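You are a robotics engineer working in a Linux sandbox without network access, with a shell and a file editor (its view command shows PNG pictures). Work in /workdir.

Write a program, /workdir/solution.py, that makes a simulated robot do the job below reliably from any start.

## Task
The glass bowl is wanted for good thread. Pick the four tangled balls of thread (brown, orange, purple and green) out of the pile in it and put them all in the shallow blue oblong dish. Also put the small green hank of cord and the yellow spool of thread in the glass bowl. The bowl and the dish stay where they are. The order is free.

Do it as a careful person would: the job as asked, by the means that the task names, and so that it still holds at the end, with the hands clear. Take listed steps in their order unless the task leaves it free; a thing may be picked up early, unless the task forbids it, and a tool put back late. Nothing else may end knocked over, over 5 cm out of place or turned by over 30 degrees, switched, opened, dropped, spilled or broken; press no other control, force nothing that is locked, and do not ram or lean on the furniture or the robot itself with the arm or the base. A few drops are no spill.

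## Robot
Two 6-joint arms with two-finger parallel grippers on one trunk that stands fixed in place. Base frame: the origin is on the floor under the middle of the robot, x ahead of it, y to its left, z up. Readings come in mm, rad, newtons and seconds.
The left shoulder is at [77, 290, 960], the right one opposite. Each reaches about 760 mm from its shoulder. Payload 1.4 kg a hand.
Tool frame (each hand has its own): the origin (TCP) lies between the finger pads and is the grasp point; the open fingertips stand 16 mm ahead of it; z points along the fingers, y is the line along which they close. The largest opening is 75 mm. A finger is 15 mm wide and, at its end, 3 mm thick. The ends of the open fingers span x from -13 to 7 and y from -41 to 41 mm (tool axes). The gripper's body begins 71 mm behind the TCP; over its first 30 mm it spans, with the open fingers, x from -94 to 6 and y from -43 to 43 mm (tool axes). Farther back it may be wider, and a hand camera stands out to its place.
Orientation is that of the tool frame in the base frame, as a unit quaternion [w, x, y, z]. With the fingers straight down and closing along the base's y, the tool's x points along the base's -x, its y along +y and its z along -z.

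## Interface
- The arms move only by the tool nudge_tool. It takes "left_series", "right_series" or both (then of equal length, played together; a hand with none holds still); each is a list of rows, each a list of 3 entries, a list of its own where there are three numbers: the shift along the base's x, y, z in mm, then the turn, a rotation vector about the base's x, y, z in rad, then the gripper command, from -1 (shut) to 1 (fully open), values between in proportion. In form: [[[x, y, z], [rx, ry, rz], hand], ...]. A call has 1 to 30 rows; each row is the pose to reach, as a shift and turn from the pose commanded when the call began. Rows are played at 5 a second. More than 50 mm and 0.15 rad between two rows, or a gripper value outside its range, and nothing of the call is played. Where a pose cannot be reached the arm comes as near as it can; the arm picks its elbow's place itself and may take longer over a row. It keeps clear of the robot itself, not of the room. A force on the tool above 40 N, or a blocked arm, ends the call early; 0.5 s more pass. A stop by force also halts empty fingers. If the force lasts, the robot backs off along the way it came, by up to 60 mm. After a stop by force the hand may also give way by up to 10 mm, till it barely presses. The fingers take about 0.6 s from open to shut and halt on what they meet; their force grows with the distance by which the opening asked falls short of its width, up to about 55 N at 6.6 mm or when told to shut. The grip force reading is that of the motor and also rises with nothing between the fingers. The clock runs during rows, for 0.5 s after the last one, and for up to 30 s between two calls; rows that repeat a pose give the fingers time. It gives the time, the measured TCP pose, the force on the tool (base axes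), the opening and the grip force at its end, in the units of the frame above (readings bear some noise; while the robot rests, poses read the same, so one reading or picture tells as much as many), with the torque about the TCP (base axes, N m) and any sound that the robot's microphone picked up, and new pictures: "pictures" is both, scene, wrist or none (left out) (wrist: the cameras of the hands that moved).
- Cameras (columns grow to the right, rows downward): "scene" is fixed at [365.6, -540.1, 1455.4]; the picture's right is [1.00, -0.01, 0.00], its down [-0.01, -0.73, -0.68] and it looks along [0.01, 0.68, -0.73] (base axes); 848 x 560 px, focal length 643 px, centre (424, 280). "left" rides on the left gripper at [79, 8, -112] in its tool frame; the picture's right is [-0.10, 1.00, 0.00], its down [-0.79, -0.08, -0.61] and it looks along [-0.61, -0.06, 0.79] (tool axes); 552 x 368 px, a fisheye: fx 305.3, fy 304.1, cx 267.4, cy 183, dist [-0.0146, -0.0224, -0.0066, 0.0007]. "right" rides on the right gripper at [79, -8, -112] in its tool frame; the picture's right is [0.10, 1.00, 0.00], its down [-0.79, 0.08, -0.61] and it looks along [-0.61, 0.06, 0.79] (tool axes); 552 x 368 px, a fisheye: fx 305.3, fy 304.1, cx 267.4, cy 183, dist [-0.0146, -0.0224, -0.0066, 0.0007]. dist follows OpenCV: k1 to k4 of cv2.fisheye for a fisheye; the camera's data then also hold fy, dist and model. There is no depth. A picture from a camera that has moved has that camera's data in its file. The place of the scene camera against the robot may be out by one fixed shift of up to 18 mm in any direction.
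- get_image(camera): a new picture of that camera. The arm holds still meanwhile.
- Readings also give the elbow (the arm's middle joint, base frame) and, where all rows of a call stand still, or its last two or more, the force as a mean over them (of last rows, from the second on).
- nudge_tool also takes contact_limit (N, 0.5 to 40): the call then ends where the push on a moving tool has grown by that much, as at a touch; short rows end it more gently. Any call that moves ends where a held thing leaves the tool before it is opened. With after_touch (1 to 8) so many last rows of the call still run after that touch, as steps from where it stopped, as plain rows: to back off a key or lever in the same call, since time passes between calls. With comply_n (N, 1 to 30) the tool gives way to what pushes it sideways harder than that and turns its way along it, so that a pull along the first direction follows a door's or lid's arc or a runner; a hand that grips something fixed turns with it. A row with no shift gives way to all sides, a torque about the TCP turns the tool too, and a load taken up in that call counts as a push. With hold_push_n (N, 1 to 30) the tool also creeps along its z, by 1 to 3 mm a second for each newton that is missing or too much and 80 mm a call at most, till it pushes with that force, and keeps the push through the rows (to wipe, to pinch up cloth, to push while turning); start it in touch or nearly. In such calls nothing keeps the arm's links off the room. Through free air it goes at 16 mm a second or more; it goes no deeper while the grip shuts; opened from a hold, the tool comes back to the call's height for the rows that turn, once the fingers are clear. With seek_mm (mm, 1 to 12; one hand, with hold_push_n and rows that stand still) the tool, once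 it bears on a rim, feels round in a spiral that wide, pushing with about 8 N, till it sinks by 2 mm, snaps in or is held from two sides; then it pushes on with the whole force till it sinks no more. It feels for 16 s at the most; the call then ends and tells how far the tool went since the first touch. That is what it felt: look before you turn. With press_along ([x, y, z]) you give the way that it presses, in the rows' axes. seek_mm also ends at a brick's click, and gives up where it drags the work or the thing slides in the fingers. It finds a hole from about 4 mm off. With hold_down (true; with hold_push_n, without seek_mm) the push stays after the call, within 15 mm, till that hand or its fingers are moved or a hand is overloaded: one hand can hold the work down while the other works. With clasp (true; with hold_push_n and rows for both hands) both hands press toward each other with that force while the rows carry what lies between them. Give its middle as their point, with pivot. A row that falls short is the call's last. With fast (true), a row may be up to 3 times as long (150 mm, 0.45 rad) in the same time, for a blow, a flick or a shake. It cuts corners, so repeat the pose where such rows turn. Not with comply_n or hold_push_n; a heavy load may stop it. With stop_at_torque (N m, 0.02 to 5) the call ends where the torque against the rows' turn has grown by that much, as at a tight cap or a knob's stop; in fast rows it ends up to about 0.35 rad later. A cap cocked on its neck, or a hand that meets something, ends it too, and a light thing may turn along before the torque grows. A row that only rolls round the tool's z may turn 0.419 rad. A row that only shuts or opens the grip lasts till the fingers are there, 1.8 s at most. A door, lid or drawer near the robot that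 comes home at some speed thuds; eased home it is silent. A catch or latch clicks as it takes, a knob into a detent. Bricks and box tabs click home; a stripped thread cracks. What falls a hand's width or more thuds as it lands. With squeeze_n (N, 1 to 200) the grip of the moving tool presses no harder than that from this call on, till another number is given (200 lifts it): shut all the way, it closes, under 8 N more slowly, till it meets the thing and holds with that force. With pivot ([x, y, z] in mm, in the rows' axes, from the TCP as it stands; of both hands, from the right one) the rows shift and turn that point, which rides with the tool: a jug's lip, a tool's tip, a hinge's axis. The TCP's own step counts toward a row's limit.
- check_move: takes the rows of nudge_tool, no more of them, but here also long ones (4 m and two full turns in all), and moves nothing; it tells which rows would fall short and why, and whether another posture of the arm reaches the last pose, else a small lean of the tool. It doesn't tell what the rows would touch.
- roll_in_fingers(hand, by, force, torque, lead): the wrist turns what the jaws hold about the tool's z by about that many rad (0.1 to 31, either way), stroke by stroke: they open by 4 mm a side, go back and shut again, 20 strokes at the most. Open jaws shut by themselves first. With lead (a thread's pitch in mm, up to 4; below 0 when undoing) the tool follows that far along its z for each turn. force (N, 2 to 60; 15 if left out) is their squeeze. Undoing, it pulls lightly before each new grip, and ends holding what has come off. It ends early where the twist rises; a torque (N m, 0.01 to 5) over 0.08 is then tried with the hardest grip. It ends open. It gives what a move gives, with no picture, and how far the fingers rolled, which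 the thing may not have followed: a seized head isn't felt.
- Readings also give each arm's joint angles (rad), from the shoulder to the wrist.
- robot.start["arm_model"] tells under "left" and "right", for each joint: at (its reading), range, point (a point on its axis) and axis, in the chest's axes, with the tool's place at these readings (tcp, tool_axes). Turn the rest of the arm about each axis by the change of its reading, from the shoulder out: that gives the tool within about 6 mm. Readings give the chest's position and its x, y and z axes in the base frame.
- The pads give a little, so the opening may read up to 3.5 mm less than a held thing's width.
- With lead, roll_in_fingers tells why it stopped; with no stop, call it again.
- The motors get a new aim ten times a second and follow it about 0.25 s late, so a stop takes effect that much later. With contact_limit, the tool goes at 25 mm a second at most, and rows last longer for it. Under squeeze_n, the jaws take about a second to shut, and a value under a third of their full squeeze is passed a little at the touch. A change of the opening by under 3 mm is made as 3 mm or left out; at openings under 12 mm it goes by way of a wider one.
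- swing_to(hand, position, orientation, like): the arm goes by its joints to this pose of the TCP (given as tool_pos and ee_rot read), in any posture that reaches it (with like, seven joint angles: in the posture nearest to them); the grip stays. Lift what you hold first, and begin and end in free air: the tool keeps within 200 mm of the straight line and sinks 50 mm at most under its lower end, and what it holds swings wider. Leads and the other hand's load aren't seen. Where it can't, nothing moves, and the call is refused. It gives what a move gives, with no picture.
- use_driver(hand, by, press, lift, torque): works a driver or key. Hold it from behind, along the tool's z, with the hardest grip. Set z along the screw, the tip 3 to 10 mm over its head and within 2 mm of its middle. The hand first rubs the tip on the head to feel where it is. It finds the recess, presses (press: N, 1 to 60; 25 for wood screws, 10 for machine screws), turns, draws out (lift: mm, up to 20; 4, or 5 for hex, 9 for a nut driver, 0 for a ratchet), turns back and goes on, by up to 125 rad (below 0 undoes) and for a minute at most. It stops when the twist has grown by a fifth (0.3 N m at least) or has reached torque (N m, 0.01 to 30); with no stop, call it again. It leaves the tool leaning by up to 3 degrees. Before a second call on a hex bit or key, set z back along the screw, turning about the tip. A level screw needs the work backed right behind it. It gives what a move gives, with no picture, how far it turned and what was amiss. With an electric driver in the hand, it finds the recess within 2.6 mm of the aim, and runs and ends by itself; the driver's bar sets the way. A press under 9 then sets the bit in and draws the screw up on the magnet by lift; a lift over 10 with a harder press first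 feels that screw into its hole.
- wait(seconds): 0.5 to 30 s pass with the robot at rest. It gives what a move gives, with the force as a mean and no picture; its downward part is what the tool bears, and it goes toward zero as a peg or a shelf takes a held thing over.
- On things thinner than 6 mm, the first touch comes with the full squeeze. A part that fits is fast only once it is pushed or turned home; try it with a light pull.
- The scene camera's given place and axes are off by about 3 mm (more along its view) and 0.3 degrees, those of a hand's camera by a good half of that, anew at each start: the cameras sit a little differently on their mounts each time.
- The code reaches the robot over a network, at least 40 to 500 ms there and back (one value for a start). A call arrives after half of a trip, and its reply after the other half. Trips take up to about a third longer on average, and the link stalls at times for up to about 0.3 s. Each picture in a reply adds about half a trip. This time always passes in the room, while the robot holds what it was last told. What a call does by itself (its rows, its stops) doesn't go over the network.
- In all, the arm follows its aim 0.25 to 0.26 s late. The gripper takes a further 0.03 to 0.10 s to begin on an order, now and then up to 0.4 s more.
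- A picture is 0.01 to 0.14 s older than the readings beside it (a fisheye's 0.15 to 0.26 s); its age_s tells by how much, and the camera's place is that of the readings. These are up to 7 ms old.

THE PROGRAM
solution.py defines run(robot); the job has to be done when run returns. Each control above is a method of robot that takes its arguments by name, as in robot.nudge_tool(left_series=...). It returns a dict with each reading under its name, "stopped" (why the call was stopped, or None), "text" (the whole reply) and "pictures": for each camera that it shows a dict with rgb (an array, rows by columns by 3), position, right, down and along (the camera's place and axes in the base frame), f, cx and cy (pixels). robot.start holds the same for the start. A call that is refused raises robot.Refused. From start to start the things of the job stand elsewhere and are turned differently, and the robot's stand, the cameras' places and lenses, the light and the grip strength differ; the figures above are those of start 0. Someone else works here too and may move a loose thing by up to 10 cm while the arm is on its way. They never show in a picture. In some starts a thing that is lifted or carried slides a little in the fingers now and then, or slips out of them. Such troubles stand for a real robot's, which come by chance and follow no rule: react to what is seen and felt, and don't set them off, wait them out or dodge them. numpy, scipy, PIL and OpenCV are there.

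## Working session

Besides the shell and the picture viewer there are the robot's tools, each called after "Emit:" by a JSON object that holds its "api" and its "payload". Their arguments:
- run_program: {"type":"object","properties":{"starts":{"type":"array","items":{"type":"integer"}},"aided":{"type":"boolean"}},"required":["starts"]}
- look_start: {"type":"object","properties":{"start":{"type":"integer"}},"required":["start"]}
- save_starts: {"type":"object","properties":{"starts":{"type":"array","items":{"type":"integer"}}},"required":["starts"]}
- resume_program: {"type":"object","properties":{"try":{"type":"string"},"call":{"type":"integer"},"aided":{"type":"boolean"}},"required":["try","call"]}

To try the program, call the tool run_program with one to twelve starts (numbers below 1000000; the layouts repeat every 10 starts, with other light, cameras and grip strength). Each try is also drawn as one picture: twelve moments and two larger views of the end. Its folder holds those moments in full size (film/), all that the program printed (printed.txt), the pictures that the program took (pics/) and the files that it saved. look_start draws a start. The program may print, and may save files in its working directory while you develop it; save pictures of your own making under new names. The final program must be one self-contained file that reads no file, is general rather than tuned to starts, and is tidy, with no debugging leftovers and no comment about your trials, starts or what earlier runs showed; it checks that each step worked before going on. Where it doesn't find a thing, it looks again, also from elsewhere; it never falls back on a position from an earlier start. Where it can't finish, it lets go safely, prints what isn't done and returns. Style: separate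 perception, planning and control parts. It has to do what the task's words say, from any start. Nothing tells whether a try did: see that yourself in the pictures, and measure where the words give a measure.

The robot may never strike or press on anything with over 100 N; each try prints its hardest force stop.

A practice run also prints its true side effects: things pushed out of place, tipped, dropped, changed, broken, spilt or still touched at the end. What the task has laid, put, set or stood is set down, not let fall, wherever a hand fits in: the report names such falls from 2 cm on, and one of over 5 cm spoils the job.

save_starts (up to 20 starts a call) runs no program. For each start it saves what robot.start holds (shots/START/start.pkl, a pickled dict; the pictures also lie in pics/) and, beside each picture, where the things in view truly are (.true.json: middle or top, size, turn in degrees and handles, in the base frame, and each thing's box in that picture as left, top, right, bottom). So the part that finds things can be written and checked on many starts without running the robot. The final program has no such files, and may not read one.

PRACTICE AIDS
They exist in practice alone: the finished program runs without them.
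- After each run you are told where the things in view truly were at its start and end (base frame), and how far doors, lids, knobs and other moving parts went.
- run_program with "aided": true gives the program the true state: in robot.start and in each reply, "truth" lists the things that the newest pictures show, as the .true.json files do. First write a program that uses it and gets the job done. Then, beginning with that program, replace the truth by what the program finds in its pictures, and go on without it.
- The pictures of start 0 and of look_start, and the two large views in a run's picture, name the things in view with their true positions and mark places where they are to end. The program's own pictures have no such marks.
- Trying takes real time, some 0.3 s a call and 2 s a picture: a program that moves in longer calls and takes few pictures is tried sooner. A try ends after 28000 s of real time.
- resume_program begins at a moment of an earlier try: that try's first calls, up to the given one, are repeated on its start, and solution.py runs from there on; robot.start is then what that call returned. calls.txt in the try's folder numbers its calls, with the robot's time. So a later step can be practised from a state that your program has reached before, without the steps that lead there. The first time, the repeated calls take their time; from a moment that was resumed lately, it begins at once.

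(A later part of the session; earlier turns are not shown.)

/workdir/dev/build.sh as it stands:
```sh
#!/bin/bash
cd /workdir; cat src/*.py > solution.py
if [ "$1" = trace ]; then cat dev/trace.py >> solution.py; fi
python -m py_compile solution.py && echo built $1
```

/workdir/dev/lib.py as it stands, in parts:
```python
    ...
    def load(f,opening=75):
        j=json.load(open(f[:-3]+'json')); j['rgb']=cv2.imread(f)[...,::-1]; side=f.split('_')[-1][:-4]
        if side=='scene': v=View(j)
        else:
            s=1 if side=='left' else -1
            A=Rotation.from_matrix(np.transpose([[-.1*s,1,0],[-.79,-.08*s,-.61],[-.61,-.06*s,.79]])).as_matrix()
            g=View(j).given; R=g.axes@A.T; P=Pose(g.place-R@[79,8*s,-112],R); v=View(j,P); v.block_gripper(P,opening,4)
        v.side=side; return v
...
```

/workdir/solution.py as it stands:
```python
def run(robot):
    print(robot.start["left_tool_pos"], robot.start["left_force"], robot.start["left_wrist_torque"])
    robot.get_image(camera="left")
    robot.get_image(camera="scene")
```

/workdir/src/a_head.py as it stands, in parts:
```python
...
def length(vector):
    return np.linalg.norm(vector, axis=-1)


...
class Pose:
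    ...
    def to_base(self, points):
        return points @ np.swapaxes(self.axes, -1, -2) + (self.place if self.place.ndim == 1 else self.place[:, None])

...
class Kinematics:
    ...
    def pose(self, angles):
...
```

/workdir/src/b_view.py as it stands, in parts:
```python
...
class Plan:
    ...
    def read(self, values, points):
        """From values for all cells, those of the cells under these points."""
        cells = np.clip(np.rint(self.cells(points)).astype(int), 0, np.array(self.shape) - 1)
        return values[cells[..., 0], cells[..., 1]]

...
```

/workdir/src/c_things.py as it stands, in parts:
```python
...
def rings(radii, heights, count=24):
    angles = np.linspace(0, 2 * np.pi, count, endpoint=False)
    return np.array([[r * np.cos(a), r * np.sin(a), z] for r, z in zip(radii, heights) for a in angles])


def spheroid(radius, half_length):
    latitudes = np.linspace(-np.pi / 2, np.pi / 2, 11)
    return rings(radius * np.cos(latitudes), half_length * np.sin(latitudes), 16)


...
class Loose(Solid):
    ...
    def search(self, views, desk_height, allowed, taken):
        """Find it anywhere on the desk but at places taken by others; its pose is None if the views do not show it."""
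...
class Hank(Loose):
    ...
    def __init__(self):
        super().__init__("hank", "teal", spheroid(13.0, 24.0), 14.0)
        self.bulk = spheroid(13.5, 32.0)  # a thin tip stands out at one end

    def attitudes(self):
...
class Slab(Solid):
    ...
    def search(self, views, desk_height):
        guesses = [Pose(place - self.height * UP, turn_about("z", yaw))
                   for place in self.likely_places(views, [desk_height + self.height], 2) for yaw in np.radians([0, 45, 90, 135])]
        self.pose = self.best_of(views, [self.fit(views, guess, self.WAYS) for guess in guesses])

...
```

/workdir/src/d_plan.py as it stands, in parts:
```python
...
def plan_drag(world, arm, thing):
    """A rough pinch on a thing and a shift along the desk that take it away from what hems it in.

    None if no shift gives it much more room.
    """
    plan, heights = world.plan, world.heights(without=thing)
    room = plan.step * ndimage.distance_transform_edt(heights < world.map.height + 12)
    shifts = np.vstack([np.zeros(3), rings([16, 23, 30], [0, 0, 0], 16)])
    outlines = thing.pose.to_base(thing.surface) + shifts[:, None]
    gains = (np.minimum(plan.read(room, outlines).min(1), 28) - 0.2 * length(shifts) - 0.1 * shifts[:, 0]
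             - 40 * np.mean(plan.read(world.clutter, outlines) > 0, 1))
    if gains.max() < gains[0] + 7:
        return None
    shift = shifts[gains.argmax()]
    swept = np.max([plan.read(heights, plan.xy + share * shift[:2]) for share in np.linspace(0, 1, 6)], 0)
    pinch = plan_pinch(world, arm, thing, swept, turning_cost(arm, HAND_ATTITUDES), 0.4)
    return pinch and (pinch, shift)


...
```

Emit:
{"api": "resume_program", "payload": {"try": "012_start43", "call": 91, "aided": true}}

```text
start 43: the program ran to its end; ended at 202 s after 2 calls; force stops 0; side effects: cord hank is still touched; picture: runs/013_start43/film.png
truly, at the start (base frame, mm): thread tangle middle [571.0, 4.0, 798.0], turned -93.0 degrees; washing tablet dish middle [520.0, -189.0, 750.0], turned -90.0 degrees; thread tangle middle [570.0, -24.0, 767.0], turned -90.0 degrees; thread tangle middle [591.0, 12.0, 767.0], turned -90.0 degrees; thread tangle middle [549.0, 12.0, 767.0], turned -90.0 degrees; cord hank middle [583.0, 135.0, 753.0], turned -103.0 degrees; glass bowl middle [570.0, 0.0, 768.0], turned -90.0 degrees; thread spool middle [498.0, 137.0, 770.0], turned -24.0 degrees; desk mat middle [612.0, -128.0, 741.0], turned -89.0 degrees; mouse middle [547.0, -322.0, 759.0], turned -76.0 degrees; order slip middle [613.0, 318.0, 740.0], its own corners [[524.0, 416.0, 740.0], [488.0, 272.0, 740.0], [702.0, 219.0, 740.0], [737.0, 363.0, 740.0]], 100% lying open; stapler arm middle [593.0, 384.0, 764.0], turned to -0.0 degrees (shut 0.0, open 7.0)
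truly, at the end (base frame, mm): thread tangle middle [509.0, -229.0, 765.0], turned -105.0 degrees; washing tablet dish middle [520.0, -189.0, 750.0], turned -90.0 degrees; thread tangle middle [541.0, -140.0, 764.0], turned -151.0 degrees; thread tangle middle [536.0, -204.0, 765.0], turned -97.0 degrees; thread tangle middle [504.0, -156.0, 764.0], turned -32.0 degrees; cord hank middle [583.0, 135.0, 752.0], turned -103.0 degrees; glass bowl middle [570.0, 0.0, 768.0], turned -90.0 degrees; thread spool middle [498.0, 137.0, 770.0], turned -24.0 degrees; laptop cord middle [701.0, 136.0, 747.0]; order slip middle [613.0, 318.0, 740.0], its own corners [[524.0, 416.0, 740.0], [488.0, 272.0, 740.0], [702.0, 219.0, 740.0], [737.0, 363.0, 740.0]], 100% lying open; chalk holder middle [672.0, 332.0, 750.0], turned -35.0 degrees; stapler middle [605.0, 376.0, 750.0], turned -125.0 degrees; stapler arm middle [593.0, 384.0, 764.0], turned to -0.0 degrees (shut 0.0, open 7.0); desk mat middle [612.0, -128.0, 741.0], turned -89.0 degrees; small stitched hoop middle [789.0, 329.0, 745.0], turned 10.0 degrees; laptop lid middle [775.0, -125.0, 767.0], turned to -0.0 degrees (shut 0.0, open 105.0)
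truly, parts that move: stapler arm turns from 0 (shut) to 7 (open) degrees: -0 at the start, -0 to -0 on the way, -0 at the end; printer output tray slides from 0 (shut) to 85 (open) mm: 75 at the start, 75 to 75 on the way, 75 at the end; scanner lid turns from 0 (shut) to 70 (open) degrees: -0 at the start, -0 to -0 on the way, -0 at the end; laptop lid turns from 0 (shut) to 105 (open) degrees: -0 at the start, -0 to -0 on the way, -0 at the end; printer power key slides from 0 (shut) to 3 (open) mm: -0 at the start, -0 to -0 on the way, -0 at the end; printer copy key slides from 0 (shut) to 3 (open) mm: -0 at the start, -0 to -0 on the way, -0 at the end; printer cleaning key slides from 0 (shut) to 3 (open) mm: -0 at the start, -0 to -0 on the way, -0 at the end
[585.0, 128.9, 777.3] [2.2, 0.4, 10.4] [0.01, 0.24, 0.01]
```

```bash
cd /workdir && dev/build.sh trace && ls runs/013_start43/pics && python - <<'E'
import cv2,numpy as np,glob
f=sorted(glob.glob('runs/013_start43/pics/*_left.png'))[-1]; g=sorted(glob.glob('runs/013_start43/pics/*_scene.png'))[-1]
a=cv2.resize(cv2.imread(f)[40:300,130:440],None,fx=2.3,fy=2.3,interpolation=cv2.INTER_CUBIC)
b=cv2.resize(cv2.imread(g)[130:390,430:740],None,fx=2.3,fy=2.3,interpolation=cv2.INTER_CUBIC)
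cv2.imwrite('dev/w.png',np.hstack([a,b]))
E
```

```text
built trace
118_left.json
118_left.png
119_scene.json
119_scene.png
```

View /workdir/dev/w.png

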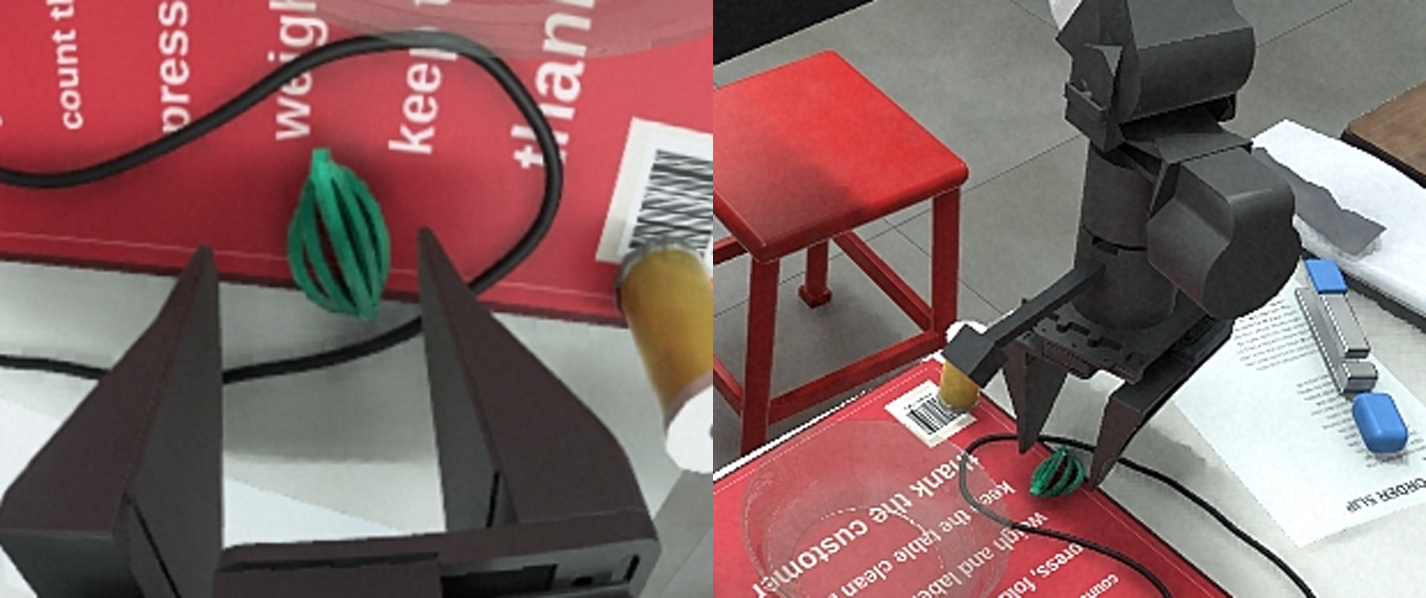

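```bash
cd /workdir && python - <<'E'
import json,glob
for s in range(10):
    for f in sorted(glob.glob('shots/%d/**/*scene*.true.json'%s,recursive=True))[:1]:
        d=json.load(open(f)); d=d if isinstance(d,list) else d.get('things',d)
        for t in d:
            if 'hank' in t['name']: print(s,t)
E
grep -h -A7 "GRIP hank" runs/0{07,08,09,11,12}*/trace.txt | grep -E "GRIP hank|fingers 0.0|SETBACK" | cut -c1-150 | head -70
```

```text
0 {'name': 'cord hank', 'centre': [590.0, 235.0, 754.0], 'size': [50.0, 28.0, 22.0], 'yaw': -160.0, 'tilt': 10, 'foot_top_z': [740.0, 768.0], 'box': [549, 212, 571, 232]}
1 {'name': 'cord hank', 'centre': [509.0, 165.0, 754.0], 'size': [50.0, 28.0, 22.0], 'yaw': 139.0, 'tilt': 5, 'foot_top_z': [742.0, 767.0], 'box': [568, 268, 594, 301]}
2 {'name': 'cord hank', 'centre': [524.0, 171.0, 753.0], 'size': [50.0, 28.0, 22.0], 'yaw': 132.0, 'tilt': 0, 'foot_top_z': [742.0, 764.0], 'box': [589, 472, 630, 520]}
3 {'name': 'cord hank', 'centre': [583.0, 135.0, 753.0], 'size': [50.0, 28.0, 22.0], 'yaw': -103.0, 'tilt': 0, 'foot_top_z': [742.0, 764.0], 'box': [559, 301, 578, 325]}
4 {'name': 'cord hank', 'centre': [647.0, 123.0, 761.0], 'size': [50.0, 28.0, 22.0], 'yaw': 11.0, 'tilt': 81, 'foot_top_z': [742.0, 780.0], 'box': [600, 403, 632, 426]}
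5 {'name': 'cord hank', 'centre': [470.0, 182.0, 756.0], 'size': [50.0, 28.0, 22.0], 'yaw': -106.0, 'tilt': 90, 'foot_top_z': [742.0, 770.0], 'box': [529, 297, 562, 311]}
6 {'name': 'cord hank', 'centre': [571.0, 164.0, 756.0], 'size': [50.0, 28.0, 22.0], 'yaw': -17.0, 'tilt': 95, 'foot_top_z': [740.0, 771.0], 'box': [596, 311, 629, 342]}
7 {'name': 'cord hank', 'centre': [661.0, 169.0, 753.0], 'size': [50.0, 28.0, 22.0], 'yaw': -155.0, 'tilt': 180, 'foot_top_z': [742.0, 764.0], 'box': [276, 504, 325, 535]}
8 {'name': 'cord hank', 'centre': [559.0, 233.0, 755.0], 'size': [50.0, 28.0, 22.0], 'yaw': 136.0, 'tilt': 176, 'foot_top_z': [742.0, 768.0], 'box': [586, 479, 634, 506]}
9 {'name': 'cord hank', 'centre': [564.0, 114.0, 757.0], 'size': [50.0, 28.0, 22.0], 'yaw': 106.0, 'tilt': 8, 'foot_top_z': [742.0, 772.0], 'box': [586, 499, 638, 536]}
 188.3 #87 GRIP hank left cost 17.7 op 50 at [586.4 140.8 758.9] tilt 30 slope 0 roll -55 lee 31 in tool [-3. -3. 10.]
 199.8 #92   fingers 0.0 -> 24.4 force 11.9 shift [ 3.1 -0.9 -0. ]
 342.2 #139 GRIP hank left cost 25.3 op 37 at [643.9 130.7 765.5] tilt 38 slope -6 roll 6 lee 25 in tool [-3. -3.  7.]
 354.1 #144   fingers 0.0 -> 19.5 force 9.8 shift [ 0.4 -0.3 -0.2]
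 213.0 #93 GRIP hank left cost 10.4 op 55 at [467.8 180.2 766.2] tilt 6 slope -6 roll 89 lee 75 in tool [-3. -3. 10.]
 223.6 #97   fingers 0.0 -> 19.1 force 11.6 shift [1.4 0.8 1. ]
 295.1 #86 GRIP hank left cost 17.5 op 37 at [563.1 165.5 759.6] tilt 23 slope 0 roll 20 lee 60 in tool [-3.  3. 10.]
 307.4 #91   fingers 0.0 -> 19.4 force 9.5 shift [ 0.3 -2.9  0.3]
 349.9 #102 GRIP hank left cost 11.3 op 60 at [560.8 229.8 768. ] tilt 0 slope 0 roll -78 lee 28 in tool [-3.  0. 10.]
 360.3 #106   fingers 0.0 -> 49.0 force 8.9 shift [-0.1  0.8  0.7]
 419.9 #127 GRIP hank left cost 11.1 op 55 at [556.4 257.1 760.7] tilt 0 slope 0 roll 78 lee 37 in tool [-3. -0.  7.]
 430.3 #131   fingers 0.0 -> 24.6 force 11.7 shift [4.6 1.3 1.7]
 185.1 #91 GRIP hank left cost 24.5 op 65 at [585.1 240.9 756.7] tilt 23 slope 0 roll 19 lee 39 in tool [-3.  0. 10.]
 195.8 #95   fingers 0.0 -> 25.2 force 12.3 shift [-1.4 -2.  -2.5]
 249.7 #105 GRIP hank left cost 17.3 op 45 at [504.3 170.5 763.6] tilt 10 slope -6 roll 6 lee 52 in tool [-3. -3. 10.]
 259.9 #110   fingers 0.0 -> 25.3 force 9.1 shift [ 0.7 -1.6 -0.3]
 290.4 #115 GRIP hank left cost 27.4 op 37 at [645.1 128.3 762.2] tilt 38 slope -6 roll 15 lee 24 in tool [-3. -3.  4.]
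 301.0 #120 SETBACK the left hand did not get to its place
 355.4 #140 GRIP hank left cost 30.9 op 37 at [644.3 129.1 764.7] tilt 38 slope -6 roll 6 lee 22 in tool [-3. -3.  7.]
 366.8 #145   fingers 0.0 -> 19.7 force 9.9 shift [-0.7  0.  -0.6]
 290.9 #116 GRIP hank left cost 54.9 op 55 at [661.3 165.4 758.3] tilt 39 slope -12 roll 25 lee 46 in tool [-3.  0. 10.]
 295.6 #118 SETBACK the hank is not under the fingers
 352.4 #138 GRIP hank left cost 52.1 op 52 at [663.7 172.1 758. ] tilt 45 slope 6 roll -36 lee 47 in tool [-3. -3. 10.]
 362.1 #142 SETBACK the left hand did not get to its place
 420.2 #162 GRIP hank left cost 42.2 op 42 at [657.4 171.  758.4] tilt 38 slope -6 roll -14 lee 29 in tool [-3. -0. 10.]
 430.0 #166 SETBACK the left hand did not get to its place
 488.7 #186 GRIP hank left cost 51.3 op 37 at [659.5 170.2 755.7] tilt 38 slope -6 roll 13 lee 42 in tool [-3. -3.  7.]
 497.0 #189 SETBACK the left hand did not get to its place
 556.6 #209 GRIP hank left cost 55.6 op 52 at [659.3 171.6 758.5] tilt 38 slope 6 roll -37 lee 30 in tool [-3. -0. 10.]
 567.9 #214 SETBACK the left hand did not get to its place
 627.9 #234 GRIP hank left cost 47.2 op 45 at [655.4 172.1 758.6] tilt 38 slope 0 roll -7 lee 43 in tool [-3.  0. 10.]
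 636.3 #237 SETBACK the left hand did not get to its place
 701.5 #257 GRIP hank left cost 36.9 op 60 at [659.1 173.4 762.7] tilt 31 slope -6 roll 114 lee 11 in tool [-3.  0. 10.]
 712.6 #261   fingers 0.0 -> 45.0 force 10.5 shift [2.1 0.6 0.7]
 714.5 #262 SETBACK the fingers did not get a proper grip on the hank
 777.5 #281 GRIP hank left cost 41.6 op 37 at [659.5 170.1 758.8] tilt 38 slope -6 roll 22 lee 40 in tool [-3. -0. 10.]
 789.9 #286   fingers 0.0 -> 24.8 force 12.6 shift [ 0.5 -0.8  0.6]
 201.3 #87 GRIP hank left cost 11.8 op 55 at [560.5 115.8 764.5] tilt 30 slope 0 roll -29 lee 72 in tool [-3. -3.  7.]
 212.2 #91   fingers 0.0 -> 24.4 force 11.8 shift [1.6 0.8 0.1]
 343.3 #19 GRIP hank left cost 56.0 op 52 at [655.7 171.4 757.7] tilt 38 slope 0 roll -26 lee 29 in tool [-6.9  2.  13. ]
 355.1 #23   fingers 0.0 -> 48.4 force 10.8 shift [-0.  -0.1 -2.4]
 416.7 #44 GRIP hank left cost 24.9 op 45 at [656.9 187.7 758.6] tilt 31 slope -6 roll 21 lee 19 in tool [ 3.  -2.7  6.5]
 431.9 #49   fingers 0.0 -> 26.1 force 11.7 shift [ 1.4 -1.2  0.4]
 494.2 #71 GRIP hank left cost 25.4 op 42 at [642.5 194.8 759.1] tilt 30 slope 0 roll -9 lee 29 in tool [-3. -3. 10.]
 508.5 #77   fingers 0.0 -> 24.7 force 10.3 shift [-3.9  3.2 -4.4]
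 261.4 #105 GRIP hank left cost 18.9 op 50 at [524.  175.4 758.6] tilt 23 slope 0 roll -35 lee 88 in tool [-3. -3. 10.]
 275.4 #111   fingers 0.0 -> 24.4 force 10.9 shift [1.8 0.2 0.3]
 181.2 #85 GRIP hank left cost 28.4 op 60 at [583.9 135.9 759.7] tilt 30 slope 0 roll -44 lee 41 in tool [ 2.8 -0.9  6.7]
 294.5 #126 GRIP hank left cost 26.6 op 55 at [584.6 142.1 759.6] tilt 30 slope 0 roll -56 lee 30 in tool [-3. -3. 10.]
 309.4 #131   fingers 0.0 -> 50.4 force 10.4 shift [ 4.2 -1.   0.6]
 364.6 #153 GRIP hank left cost 27.1 op 55 at [576.4 142.2 760.3] tilt 30 slope 0 roll -56 lee 37 in tool [-3.  0. 10.]
 375.8 #158   fingers 0.0 -> 24.8 force 10.4 shift [ 1.4 -0.4  0.3]
 234.1 #109 GRIP hank left cost 27.8 op 37 at [641.4 129.7 764.5] tilt 38 slope -6 roll 15 lee 27 in tool [-3. -3.  7.]
 246.5 #114   fingers 0.0 -> 19.2 force 10.7 shift [ 0.1 -2.1 -0. ]
 299.9 #135 GRIP hank left cost 17.4 op 45 at [631.1 148.4 760.4] tilt 38 slope 0 roll 3 lee 39 in tool [-3.  3.  7.]
 310.9 #140   fingers 0.0 -> 19.3 force 10.7 shift [ 1.7 -0.7  1.1]
 179.8 #86 GRIP hank left cost 22.9 op 37 at [561.  170.3 765.2] tilt 23 slope 0 roll 0 lee 66 in tool [-3.  0. 10.]
 196.0 #91   fingers 0.0 -> 19.2 force 11.5 shift [ 2.  -1.1  0. ]
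 251.4 #113 GRIP hank left cost 19.2 op 65 at [559.2 158.7 768.1] tilt 23 slope 0 roll -8 lee 64 in tool [-3. -3. 10.]
 263.2 #118   fingers 0.0 -> 19.0 force 12.2 shift [ 0.3 -1.5 -0.1]
 250.9 #112 GRIP hank left cost 56.8 op 52 at [656.5 169.8 760. ] tilt 38 slope 0 roll -26 lee 29 in tool [-3.  0. 10.]
 322.2 #140 GRIP hank left cost 20.0 op 37 at [650.7 186.1 761.6] tilt 31 slope -6 roll 20 lee 25 in tool [-3. -0. 10.]
 332.5 #145   fingers 0.0 -> 25.6 force 9.7 shift [ 0.2  0.4 -1.9]
 216.1 #89 GRIP hank left cost 14.1 op 60 at [563.  223.3 767.9] tilt 0 slope 0 roll 103 lee 40 in tool [-3.  0. 10.]
 226.8 #93   fingers 0.0 -> 24.8 force 11.7 shift [-1.6 -0.5 -2.2]
```

```bash
cd /workdir && grep -h "Setback" runs/0{06,07,08,09,11,12}*/printed.txt | sed -E 's/(brown|orange|purple|green) //' | sort | uniq -c; python - <<'E'
import re,glob,numpy as np
# hold changes seen in the fingers
for f in sorted(glob.glob('/workdir/runs/0*/trace.txt')):
    for l in open(f):
        m=re.search(r'hold (.*?) \[(.*?)\] -> \(array\(\[(.*?)\]\)',l)
        if m:
            a=np.array(m[2].split(),float); b=np.array(m[3].split(','),float)
            if np.linalg.norm(a-b)>5: print(f.split('/')[-2],l.strip()[:150])
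        elif 'hold' in l and 'None' in l and 'SETBACK' not in l: pass
E
```

```text
      1 Setback: the ball is not under the fingers
      1 Setback: the ball is not where it was
     13 Setback: the ball is not where it was set down
      1 Setback: the fingers did not get a proper grip on the hank
     13 Setback: the fingers did not get the ball
      1 Setback: the hank has slipped out
      1 Setback: the hank is not under the fingers
      1 Setback: the hank is not where it was set down
      1 Setback: the left arm was stopped: stopped in row 6 (left hand): the held thing left the tool; the commanded pose is now the measured one
     11 Setback: the left hand did not get to its place
      1 Setback: the right hand did not get to its place
006_start2 190.5 #79   hold green ball [-4.6  0.   9. ] -> (array([-9.9,  0. ,  7. ]), 'turn', array([0., 0., 0.]), '0.34/0.35')
006_start2 196.9 #83   hold green ball [-9.9  0.   7. ] -> (array([-1.6, -0.1, 11.7]), 'turn', array([-0.,  0.,  0.]), '0.68/0.52')
008_start29 60.6 #27   hold brown ball [-2.  -0.  -0.1] -> (array([-7.5, -0.1, -2.1]), 'turn', array([-0., -0.,  0.]), '0.34/0.54')
012_start48 233.2 #97   hold hank [-3.  -0.   6.6] -> (array([2.8, 0.2, 9.2]), 'turn', array([-0. , -0.4,  0. ]), '0.79/0.71')
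```

```bash
cd /workdir && grep -l -E "not where it was$|slipped|left the tool|not under" runs/*/printed.txt; for r in $(grep -l -E "not where it was$|slipped|left the tool" runs/*/printed.txt); do echo $r; grep -B6 -E "SETBACK.*(not where it was$|slipped|left the tool)" $(dirname $r)/trace.txt | grep -v register | cut -c1-170; done; cat > dev/t37.py <<'E'
import re,glob,numpy as np
for f in sorted(glob.glob('/workdir/runs/01[12]*/trace.txt')+glob.glob('/workdir/runs/009*/trace.txt')):
    l=[l for l in open(f) if re.search(r'  hank \(array',l)]
    if l:
        g=lambda l:np.degrees(np.arctan2(*np.array(re.findall(r'array\(\[(.*?)\]\)',l)[1].split(','),float)[[1,0]]))%180
        print(f.split('/')[-2],'first %.0f last %.0f'%(g(l[0]),g(l[-1])))
E
python dev/t37.py
```

```text
runs/006_start2/printed.txt
runs/008_start28/printed.txt
runs/009_start37/printed.txt
runs/006_start2/printed.txt
 205.6 #87   fingers 33.5 -> 33.9 force 0.0 shift [-0.2 -0.4  0.8]
 207.5 #88   move right z90 miss [-2.1  0.1 -8.6] turn 0.6 F [ 0.1 -0.2 -2. ] op 33.9
 209.1 #90   follow green ball True [-7.9  0.8  0. ] 0.96/0.96 err[-0.5 -0.5  1.6]
 216.3 #92   follow brown ball False [0. 0. 0.] -0.84/0.32 err[-24.  -13.   18.8]
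 216.3 #92 SETBACK the brown ball is not where it was
runs/008_start28/printed.txt
 355.4 #104   follow hank True [-1.3  1.1  0. ] 0.78/0.88 err[ 2.3 -1.5  0.4]
 358.3 #105   move left z23 miss [-2.3  0.3 -5.4] turn 0.4 F [-3.4  0.7  1.9] op 60.5
 360.3 #106   fingers 0.0 -> 49.0 force 8.9 shift [-0.1  0.8  0.7]
 360.3 #106 release hank left cost 5.1 op 62 at [522.2  34.8 773. ] tilt 23 slope 0 roll -30 lee 52
 362.7 #107 STOPPED stopped in row 6 (left hand): the held thing left the tool; the commanded pose is now the measured one
 362.7 #107 SETBACK the left arm was stopped: stopped in row 6 (left hand): the held thing left the tool; the commanded pose is now the measured one
 362.7 #107 release hank left cost 4.7 op 53 at [522.2  34.8 773. ] tilt 23 slope 0 roll -30 lee 52
 365.0 #108   move left z90 miss [ 2.4 -1.2  5.3] turn 0.9 F [12.5 -3.   0.2] op 0.0
 365.0 #108 SETBACK the hank has slipped out
009_start30 first 45 last 96
009_start31 first 162 last 18
009_start34 first 0 last 139
009_start37 first 6 last 143
009_start39 first 127 last 79
011_start37 first 6 last 114
012_start42 first 148 last 156
012_start43 first 107 last 156
012_start44 first 6 last 127
012_start46 first 156 last 156
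012_start47 first 6 last 162
012_start48 first 114 last 53
```

```bash
cd /workdir && python - <<'E'
import re
p='src/c_things.py'; s=open(p).read()
s=s.replace("""        self.bulk = spheroid(13.5, 32.0)  # a thin tip stands out at one end
""","""        self.bulk = rings([9, 18.5, 18.5, 9], [-29, -19, 19, 29], 16)  # it is fuller to the touch than its loops look
""")
open(p,'w').write(s)
p='src/d_plan.py'; s=open(p).read()
old=s[s.index("    shifts = np.vstack([np.zeros(3), rings([16"):s.index("    shift = shifts[gains.argmax()]")]
new='''    shifts, outline = rings([16, 23, 30], [0, 0, 0], 16), thing.pose.to_base(thing.surface)
    outlines = outline + shifts[:, None]
    gains = (np.minimum(plan.read(room, outlines).min(1), 28) - plan.read(room, outline).min() - 0.2 * length(shifts)
             - 0.1 * shifts[:, 0] - 40 * np.mean(plan.read(world.clutter, outlines) > 0, 1))
    if gains.max() < 6:
        return None
'''
s=s.replace(old,new)
open(p,'w').write(s)
E
dev/build.sh trace; cat dev/t35.py | head -40; grep -n "def of_desk" -A4 src/b_view.py; timeout 500 python dev/t35.py 2>&1 | cut -c1-200 | tail
```

```text
built trace
exec(open('/workdir/dev/lib.py').read())
st=pickle.load(open('shots/0/start.pkl','rb'))
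class R: start=st
Lk=Link(R); arms=[Arm(Lk,s) for s in SIDES]
def d(s):
    if s is None: return 'none'
    a,_=s.arm.kinematics.solve(s.tool)
    return '%s %5.1f op%2.0f tilt%2.0f slope%3.0f roll%4.0f lee%3.0f'%(s.arm.side[0],s.cost,s.opening,np.degrees(np.arccos(-s.tool.axes[2,2])),np.degrees(np.arcsin(s.tool.axes[2,1])),np.degrees(a[5]),s.arm.leeway(s.tool))
def parts(W,g):
    t=g.thing; others,itself=Terrain(W,W.heights(without=t)),Terrain(W,t.top(W.plan)); w=np.ptp(g.tool.axes[:,1]@t.pose.axes@t.surface.T)
    tools=Pose(g.tool.place[None],g.tool.axes[None]); ops=[g.opening,(g.opening+w)/2-3,w-6]
    tips,rest=(np.vstack([finger_points(o,l,3).reshape(-1,3) for o in ops]) for l in FINGER_LEVELS)
    return 'tips/rest/bulk/itself clearance %s  off square %.0f in tool %s'%(np.array([others.clearance(tools.shifted(GIVE*UP).to_base(p))[0] for p in(tips,rest,BULK)]+[itself.clearance(tools.to_base(hand_points(g.opening)))[0]]),np.degrees(np.arcsin(abs(g.tool.axes[:,1]@t.pose.axes[:,2]))),g.tool.to_own(t.pose.place))
ims=[]
for nm,c in(('37',116),('37',186),('34',115)):
    M,V,looks=pickle.load(open('dev/c%s.pkl'%nm,'rb')); W=World(); W.map=M; W.locate_all(V)
    for b in W.balls: b.pose=b.pose.shifted(W.dish.pose.place-W.bowl.pose.place)
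    W.look_closer(W.hank,looks[c]); print(W.hank.pose.place,W.hank.pose.axes[:,2],plan_drag(W,arms[0],W.hank)[1])
    for rough in(0,1):
        t0=time.time(); g=plan_drag(W,arms[0],W.hank)[0] if rough else plan_grip(W,arms[0],W.hank); print(nm,d(g),parts(W,g),'%.1fs'%(time.time()-t0))
    H=np.maximum(W.heights()-M.height,0); im=cv2.applyColorMap(np.uint8(np.clip(np.sqrt(H/75)*255,0,255)),cv2.COLORMAP_VIRIDIS)
    c0=np.int32(W.plan.cells(W.hank.pose.place))-50; im=cv2.resize(im[c0[0]:c0[0]+100,c0[1]:c0[1]+100],None,fx=6,fy=6,interpolation=0)
    for p in g.tool.to_base(finger_points(g.opening,np.arange(16,-53,-2.),6).reshape(-1,3)):
        if p[2]<M.height+30: q=(W.plan.cells(p)-c0+.5)*6; cv2.circle(im,(int(q[1]),int(q[0])),1,(0,0,255),-1)
    ims.append(im)
cv2.imwrite('dev/w.png',np.hstack(ims))
108:    def of_desk(cls, step):
109-        return cls((320.0, -440.0), (840.0, 480.0), step)
110-
111-    @classmethod
112-    def around(cls, place, reach, step):
[670.2 165.5 751.6] [1.  0.1 0. ] [-11.5  27.7   0. ]
37 l  71.5 op60 tilt38 slope -6 roll   4 lee 31 tips/rest/bulk/itself clearance [-22.5  -6.8  13.5   5.2]  off square 16 in tool [-3. -3. 10.] 0.8s
37 l  26.6 op65 tilt45 slope  6 roll -47 lee 26 tips/rest/bulk/itself clearance [ 8.2  2.2 13.5  0.8]  off square 66 in tool [-4.5 -1.1 12.5] 1.9s
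[667.1 166.6 751.6] [1.  0.1 0. ] [-8.8 21.2  0. ]
37 l  57.0 op52 tilt45 slope -6 roll -22 lee 39 tips/rest/bulk/itself clearance [  4.    0.8  13.5 -12.5]  off square 45 in tool [-6.9  1.9 13.1] 0.7s
37 l  28.5 op75 tilt45 slope  0 roll -45 lee 12 tips/rest/bulk/itself clearance [ 0.8  2.1 13.5  8.2]  off square 65 in tool [-5.1 -1.1 12.1] 2.1s
[649.5 126.3 760.9] [-1. -0.  0.] [-8.8 21.2  0. ]
34 l  37.2 op37 tilt39 slope-12 roll  10 lee 45 tips/rest/bulk/itself clearance [  2.2   3.1  13.5 -15.9]  off square 10 in tool [-3. -3. 10.] 0.7s
34 l  15.2 op75 tilt32 slope-12 roll 107 lee 17 tips/rest/bulk/itself clearance [ 2.2  8.2 13.5  5.2]  off square 75 in tool [-2.7  0.7  8.8] 2.9s
```

```bash
cd /workdir && sed -i 's/rings(\[9, 18.5, 18.5, 9\], \[-29, -19, 19, 29\], 16)/rings([9, 16.5, 16.5, 9], [-29, -19, 19, 29], 16)/' src/c_things.py && dev/build.sh trace; timeout 500 python dev/t35.py 2>&1 | cut -c1-200 | tail; timeout 500 python dev/t18.py 0 3 4 6 7 9 2>&1 | grep -E "layout|hank|spool" | cut -c1-170
```

```text
built trace
[670.2 165.5 751.6] [1.  0.1 0. ] [-11.5  27.7   0. ]
37 l  69.1 op52 tilt45 slope -6 roll -22 lee 36 tips/rest/bulk/itself clearance [ 0.8 -5.5 13.5 -9. ]  off square 46 in tool [-6.8  2.  13. ] 0.7s
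37 l  26.6 op65 tilt45 slope  6 roll -47 lee 26 tips/rest/bulk/itself clearance [ 8.2  2.2 13.5  0.8]  off square 66 in tool [-4.5 -1.1 12.5] 2.0s
[667.1 166.6 751.6] [1.  0.1 0. ] [-8.8 21.2  0. ]
37 l  54.3 op52 tilt45 slope -6 roll -22 lee 39 tips/rest/bulk/itself clearance [ 4.   0.8 13.5 -7.9]  off square 45 in tool [-6.9  1.9 13.1] 0.7s
37 l  28.5 op75 tilt45 slope  0 roll -45 lee 12 tips/rest/bulk/itself clearance [ 0.8  2.1 13.5  8.2]  off square 65 in tool [-5.1 -1.1 12.1] 2.3s
[649.5 126.3 760.9] [-1. -0.  0.] [-8.8 21.2  0. ]
34 l  34.1 op37 tilt39 slope-12 roll  10 lee 45 tips/rest/bulk/itself clearance [  2.2   3.1  13.5 -10.8]  off square 10 in tool [-3. -3. 10.] 0.7s
34 l  15.2 op75 tilt32 slope-12 roll 107 lee 17 tips/rest/bulk/itself clearance [ 2.2  8.2 13.5  5.2]  off square 75 in tool [-2.7  0.7  8.8] 2.4s
layout 0 [520.1  52.9 741.7]
  hank   l  39.8 op37 tilt39 slope-12 roll  10 lee 40 [3.7 0.  8.6] | l   4.0 op32 tilt15 slope  0 roll  35 lee 44 [-9.2 22.2 21. ] [0.9 0.4 0.1] 0.8 0.3
  spool  l   0.9 op55 tilt 8 slope  0 roll  68 lee111 [-4.3  0.  10.9] | l   4.0 op50 tilt 8 slope  0 roll 104 lee 28 [ -7.3 -17.6  35.5] [0. 0. 1.] 1.0 0.2
layout 3 [520.   47.5 742.7]
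  hank   l  17.5 op50 tilt23 slope  0 roll   6 lee108 [-3.  0. 10.] | l   6.3 op45 tilt23 slope  0 roll   7 lee 60 [13.4 13.4 21.3] [-0.8  0.6  0.1] 1.1 0.3
  spool  l   1.1 op55 tilt 8 slope  0 roll  70 lee105 [-4.3  0.  10.9] | l   4.2 op50 tilt 8 slope  0 roll-103 lee 31 [-13.4 -13.4  35.5] [ 0. -0.  1.] 1.0 0.2
layout 4 [568.8   0.8 742.1]
  hank   l  24.1 op55 tilt30 slope  0 roll -53 lee 35 [-3.  0.  7.] | l  13.0 op50 tilt30 slope  0 roll  18 lee 29 [ 5.4 12.9 21.4] [-0.9  0.3 -0.2] 1.3 0.3
  spool  l   3.4 op55 tilt30 slope  0 roll  -9 lee147 [2.  0.  9.7] | l  10.4 op50 tilt31 slope  6 roll -37 lee 22 [ -9.2 -22.2  36.8] [-0.1 -0.   1. ] 0.9 0.2
layout 6 [518.   47.1 744.1]
  hank   l  12.6 op55 tilt 6 slope -6 roll  81 lee 98 [-3.  0. 10.] | l   7.0 op50 tilt16 slope -6 roll  10 lee 36 [ -7.3 -17.6  21. ] [ 0.9 -0.4 -0. ] 1.9 0.3
  spool  l   1.0 op55 tilt 8 slope  0 roll  73 lee104 [-4.3  0.  10.9] | l   3.6 op50 tilt 8 slope  0 roll 100 lee 34 [ 0.  19.  35.5] [0. 0. 1.] 1.1 0.2
layout 7 [516.9   4.  743.2]
  hank   l  16.0 op55 tilt23 slope  0 roll -15 lee 67 [-3.  0. 10.] | l   8.4 op50 tilt31 slope -6 roll  -4 lee 72 [ -7.3 -17.6  21.5] [-0.8  0.6  0.2] 1.0 0.3
  spool  l   1.9 op55 tilt23 slope  0 roll -35 lee166 [ 0.8  0.  10.2] | l   5.7 op50 tilt23 slope  0 roll  51 lee 24 [ 7.3 17.6 35.5] [-0. -0.  1.] 1.3 0.3
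layout 9 [518.2  43.9 746.6]
  hank   l  10.6 op55 tilt 8 slope  0 roll 102 lee 43 [-3.  0. 10.] | l   7.0 op50 tilt16 slope -6 roll   1 lee 30 [ -7.3 -17.6  21.6] [ 0.9 -0.4  0.2] 1.2 0.3
  spool  l   1.1 op55 tilt 8 slope  0 roll  72 lee105 [-4.3  0.  10.9] | l   3.6 op50 tilt 8 slope  0 roll 101 lee 32 [ 0.  19.  35.5] [0. 0. 1.] 1.2 0.2
```

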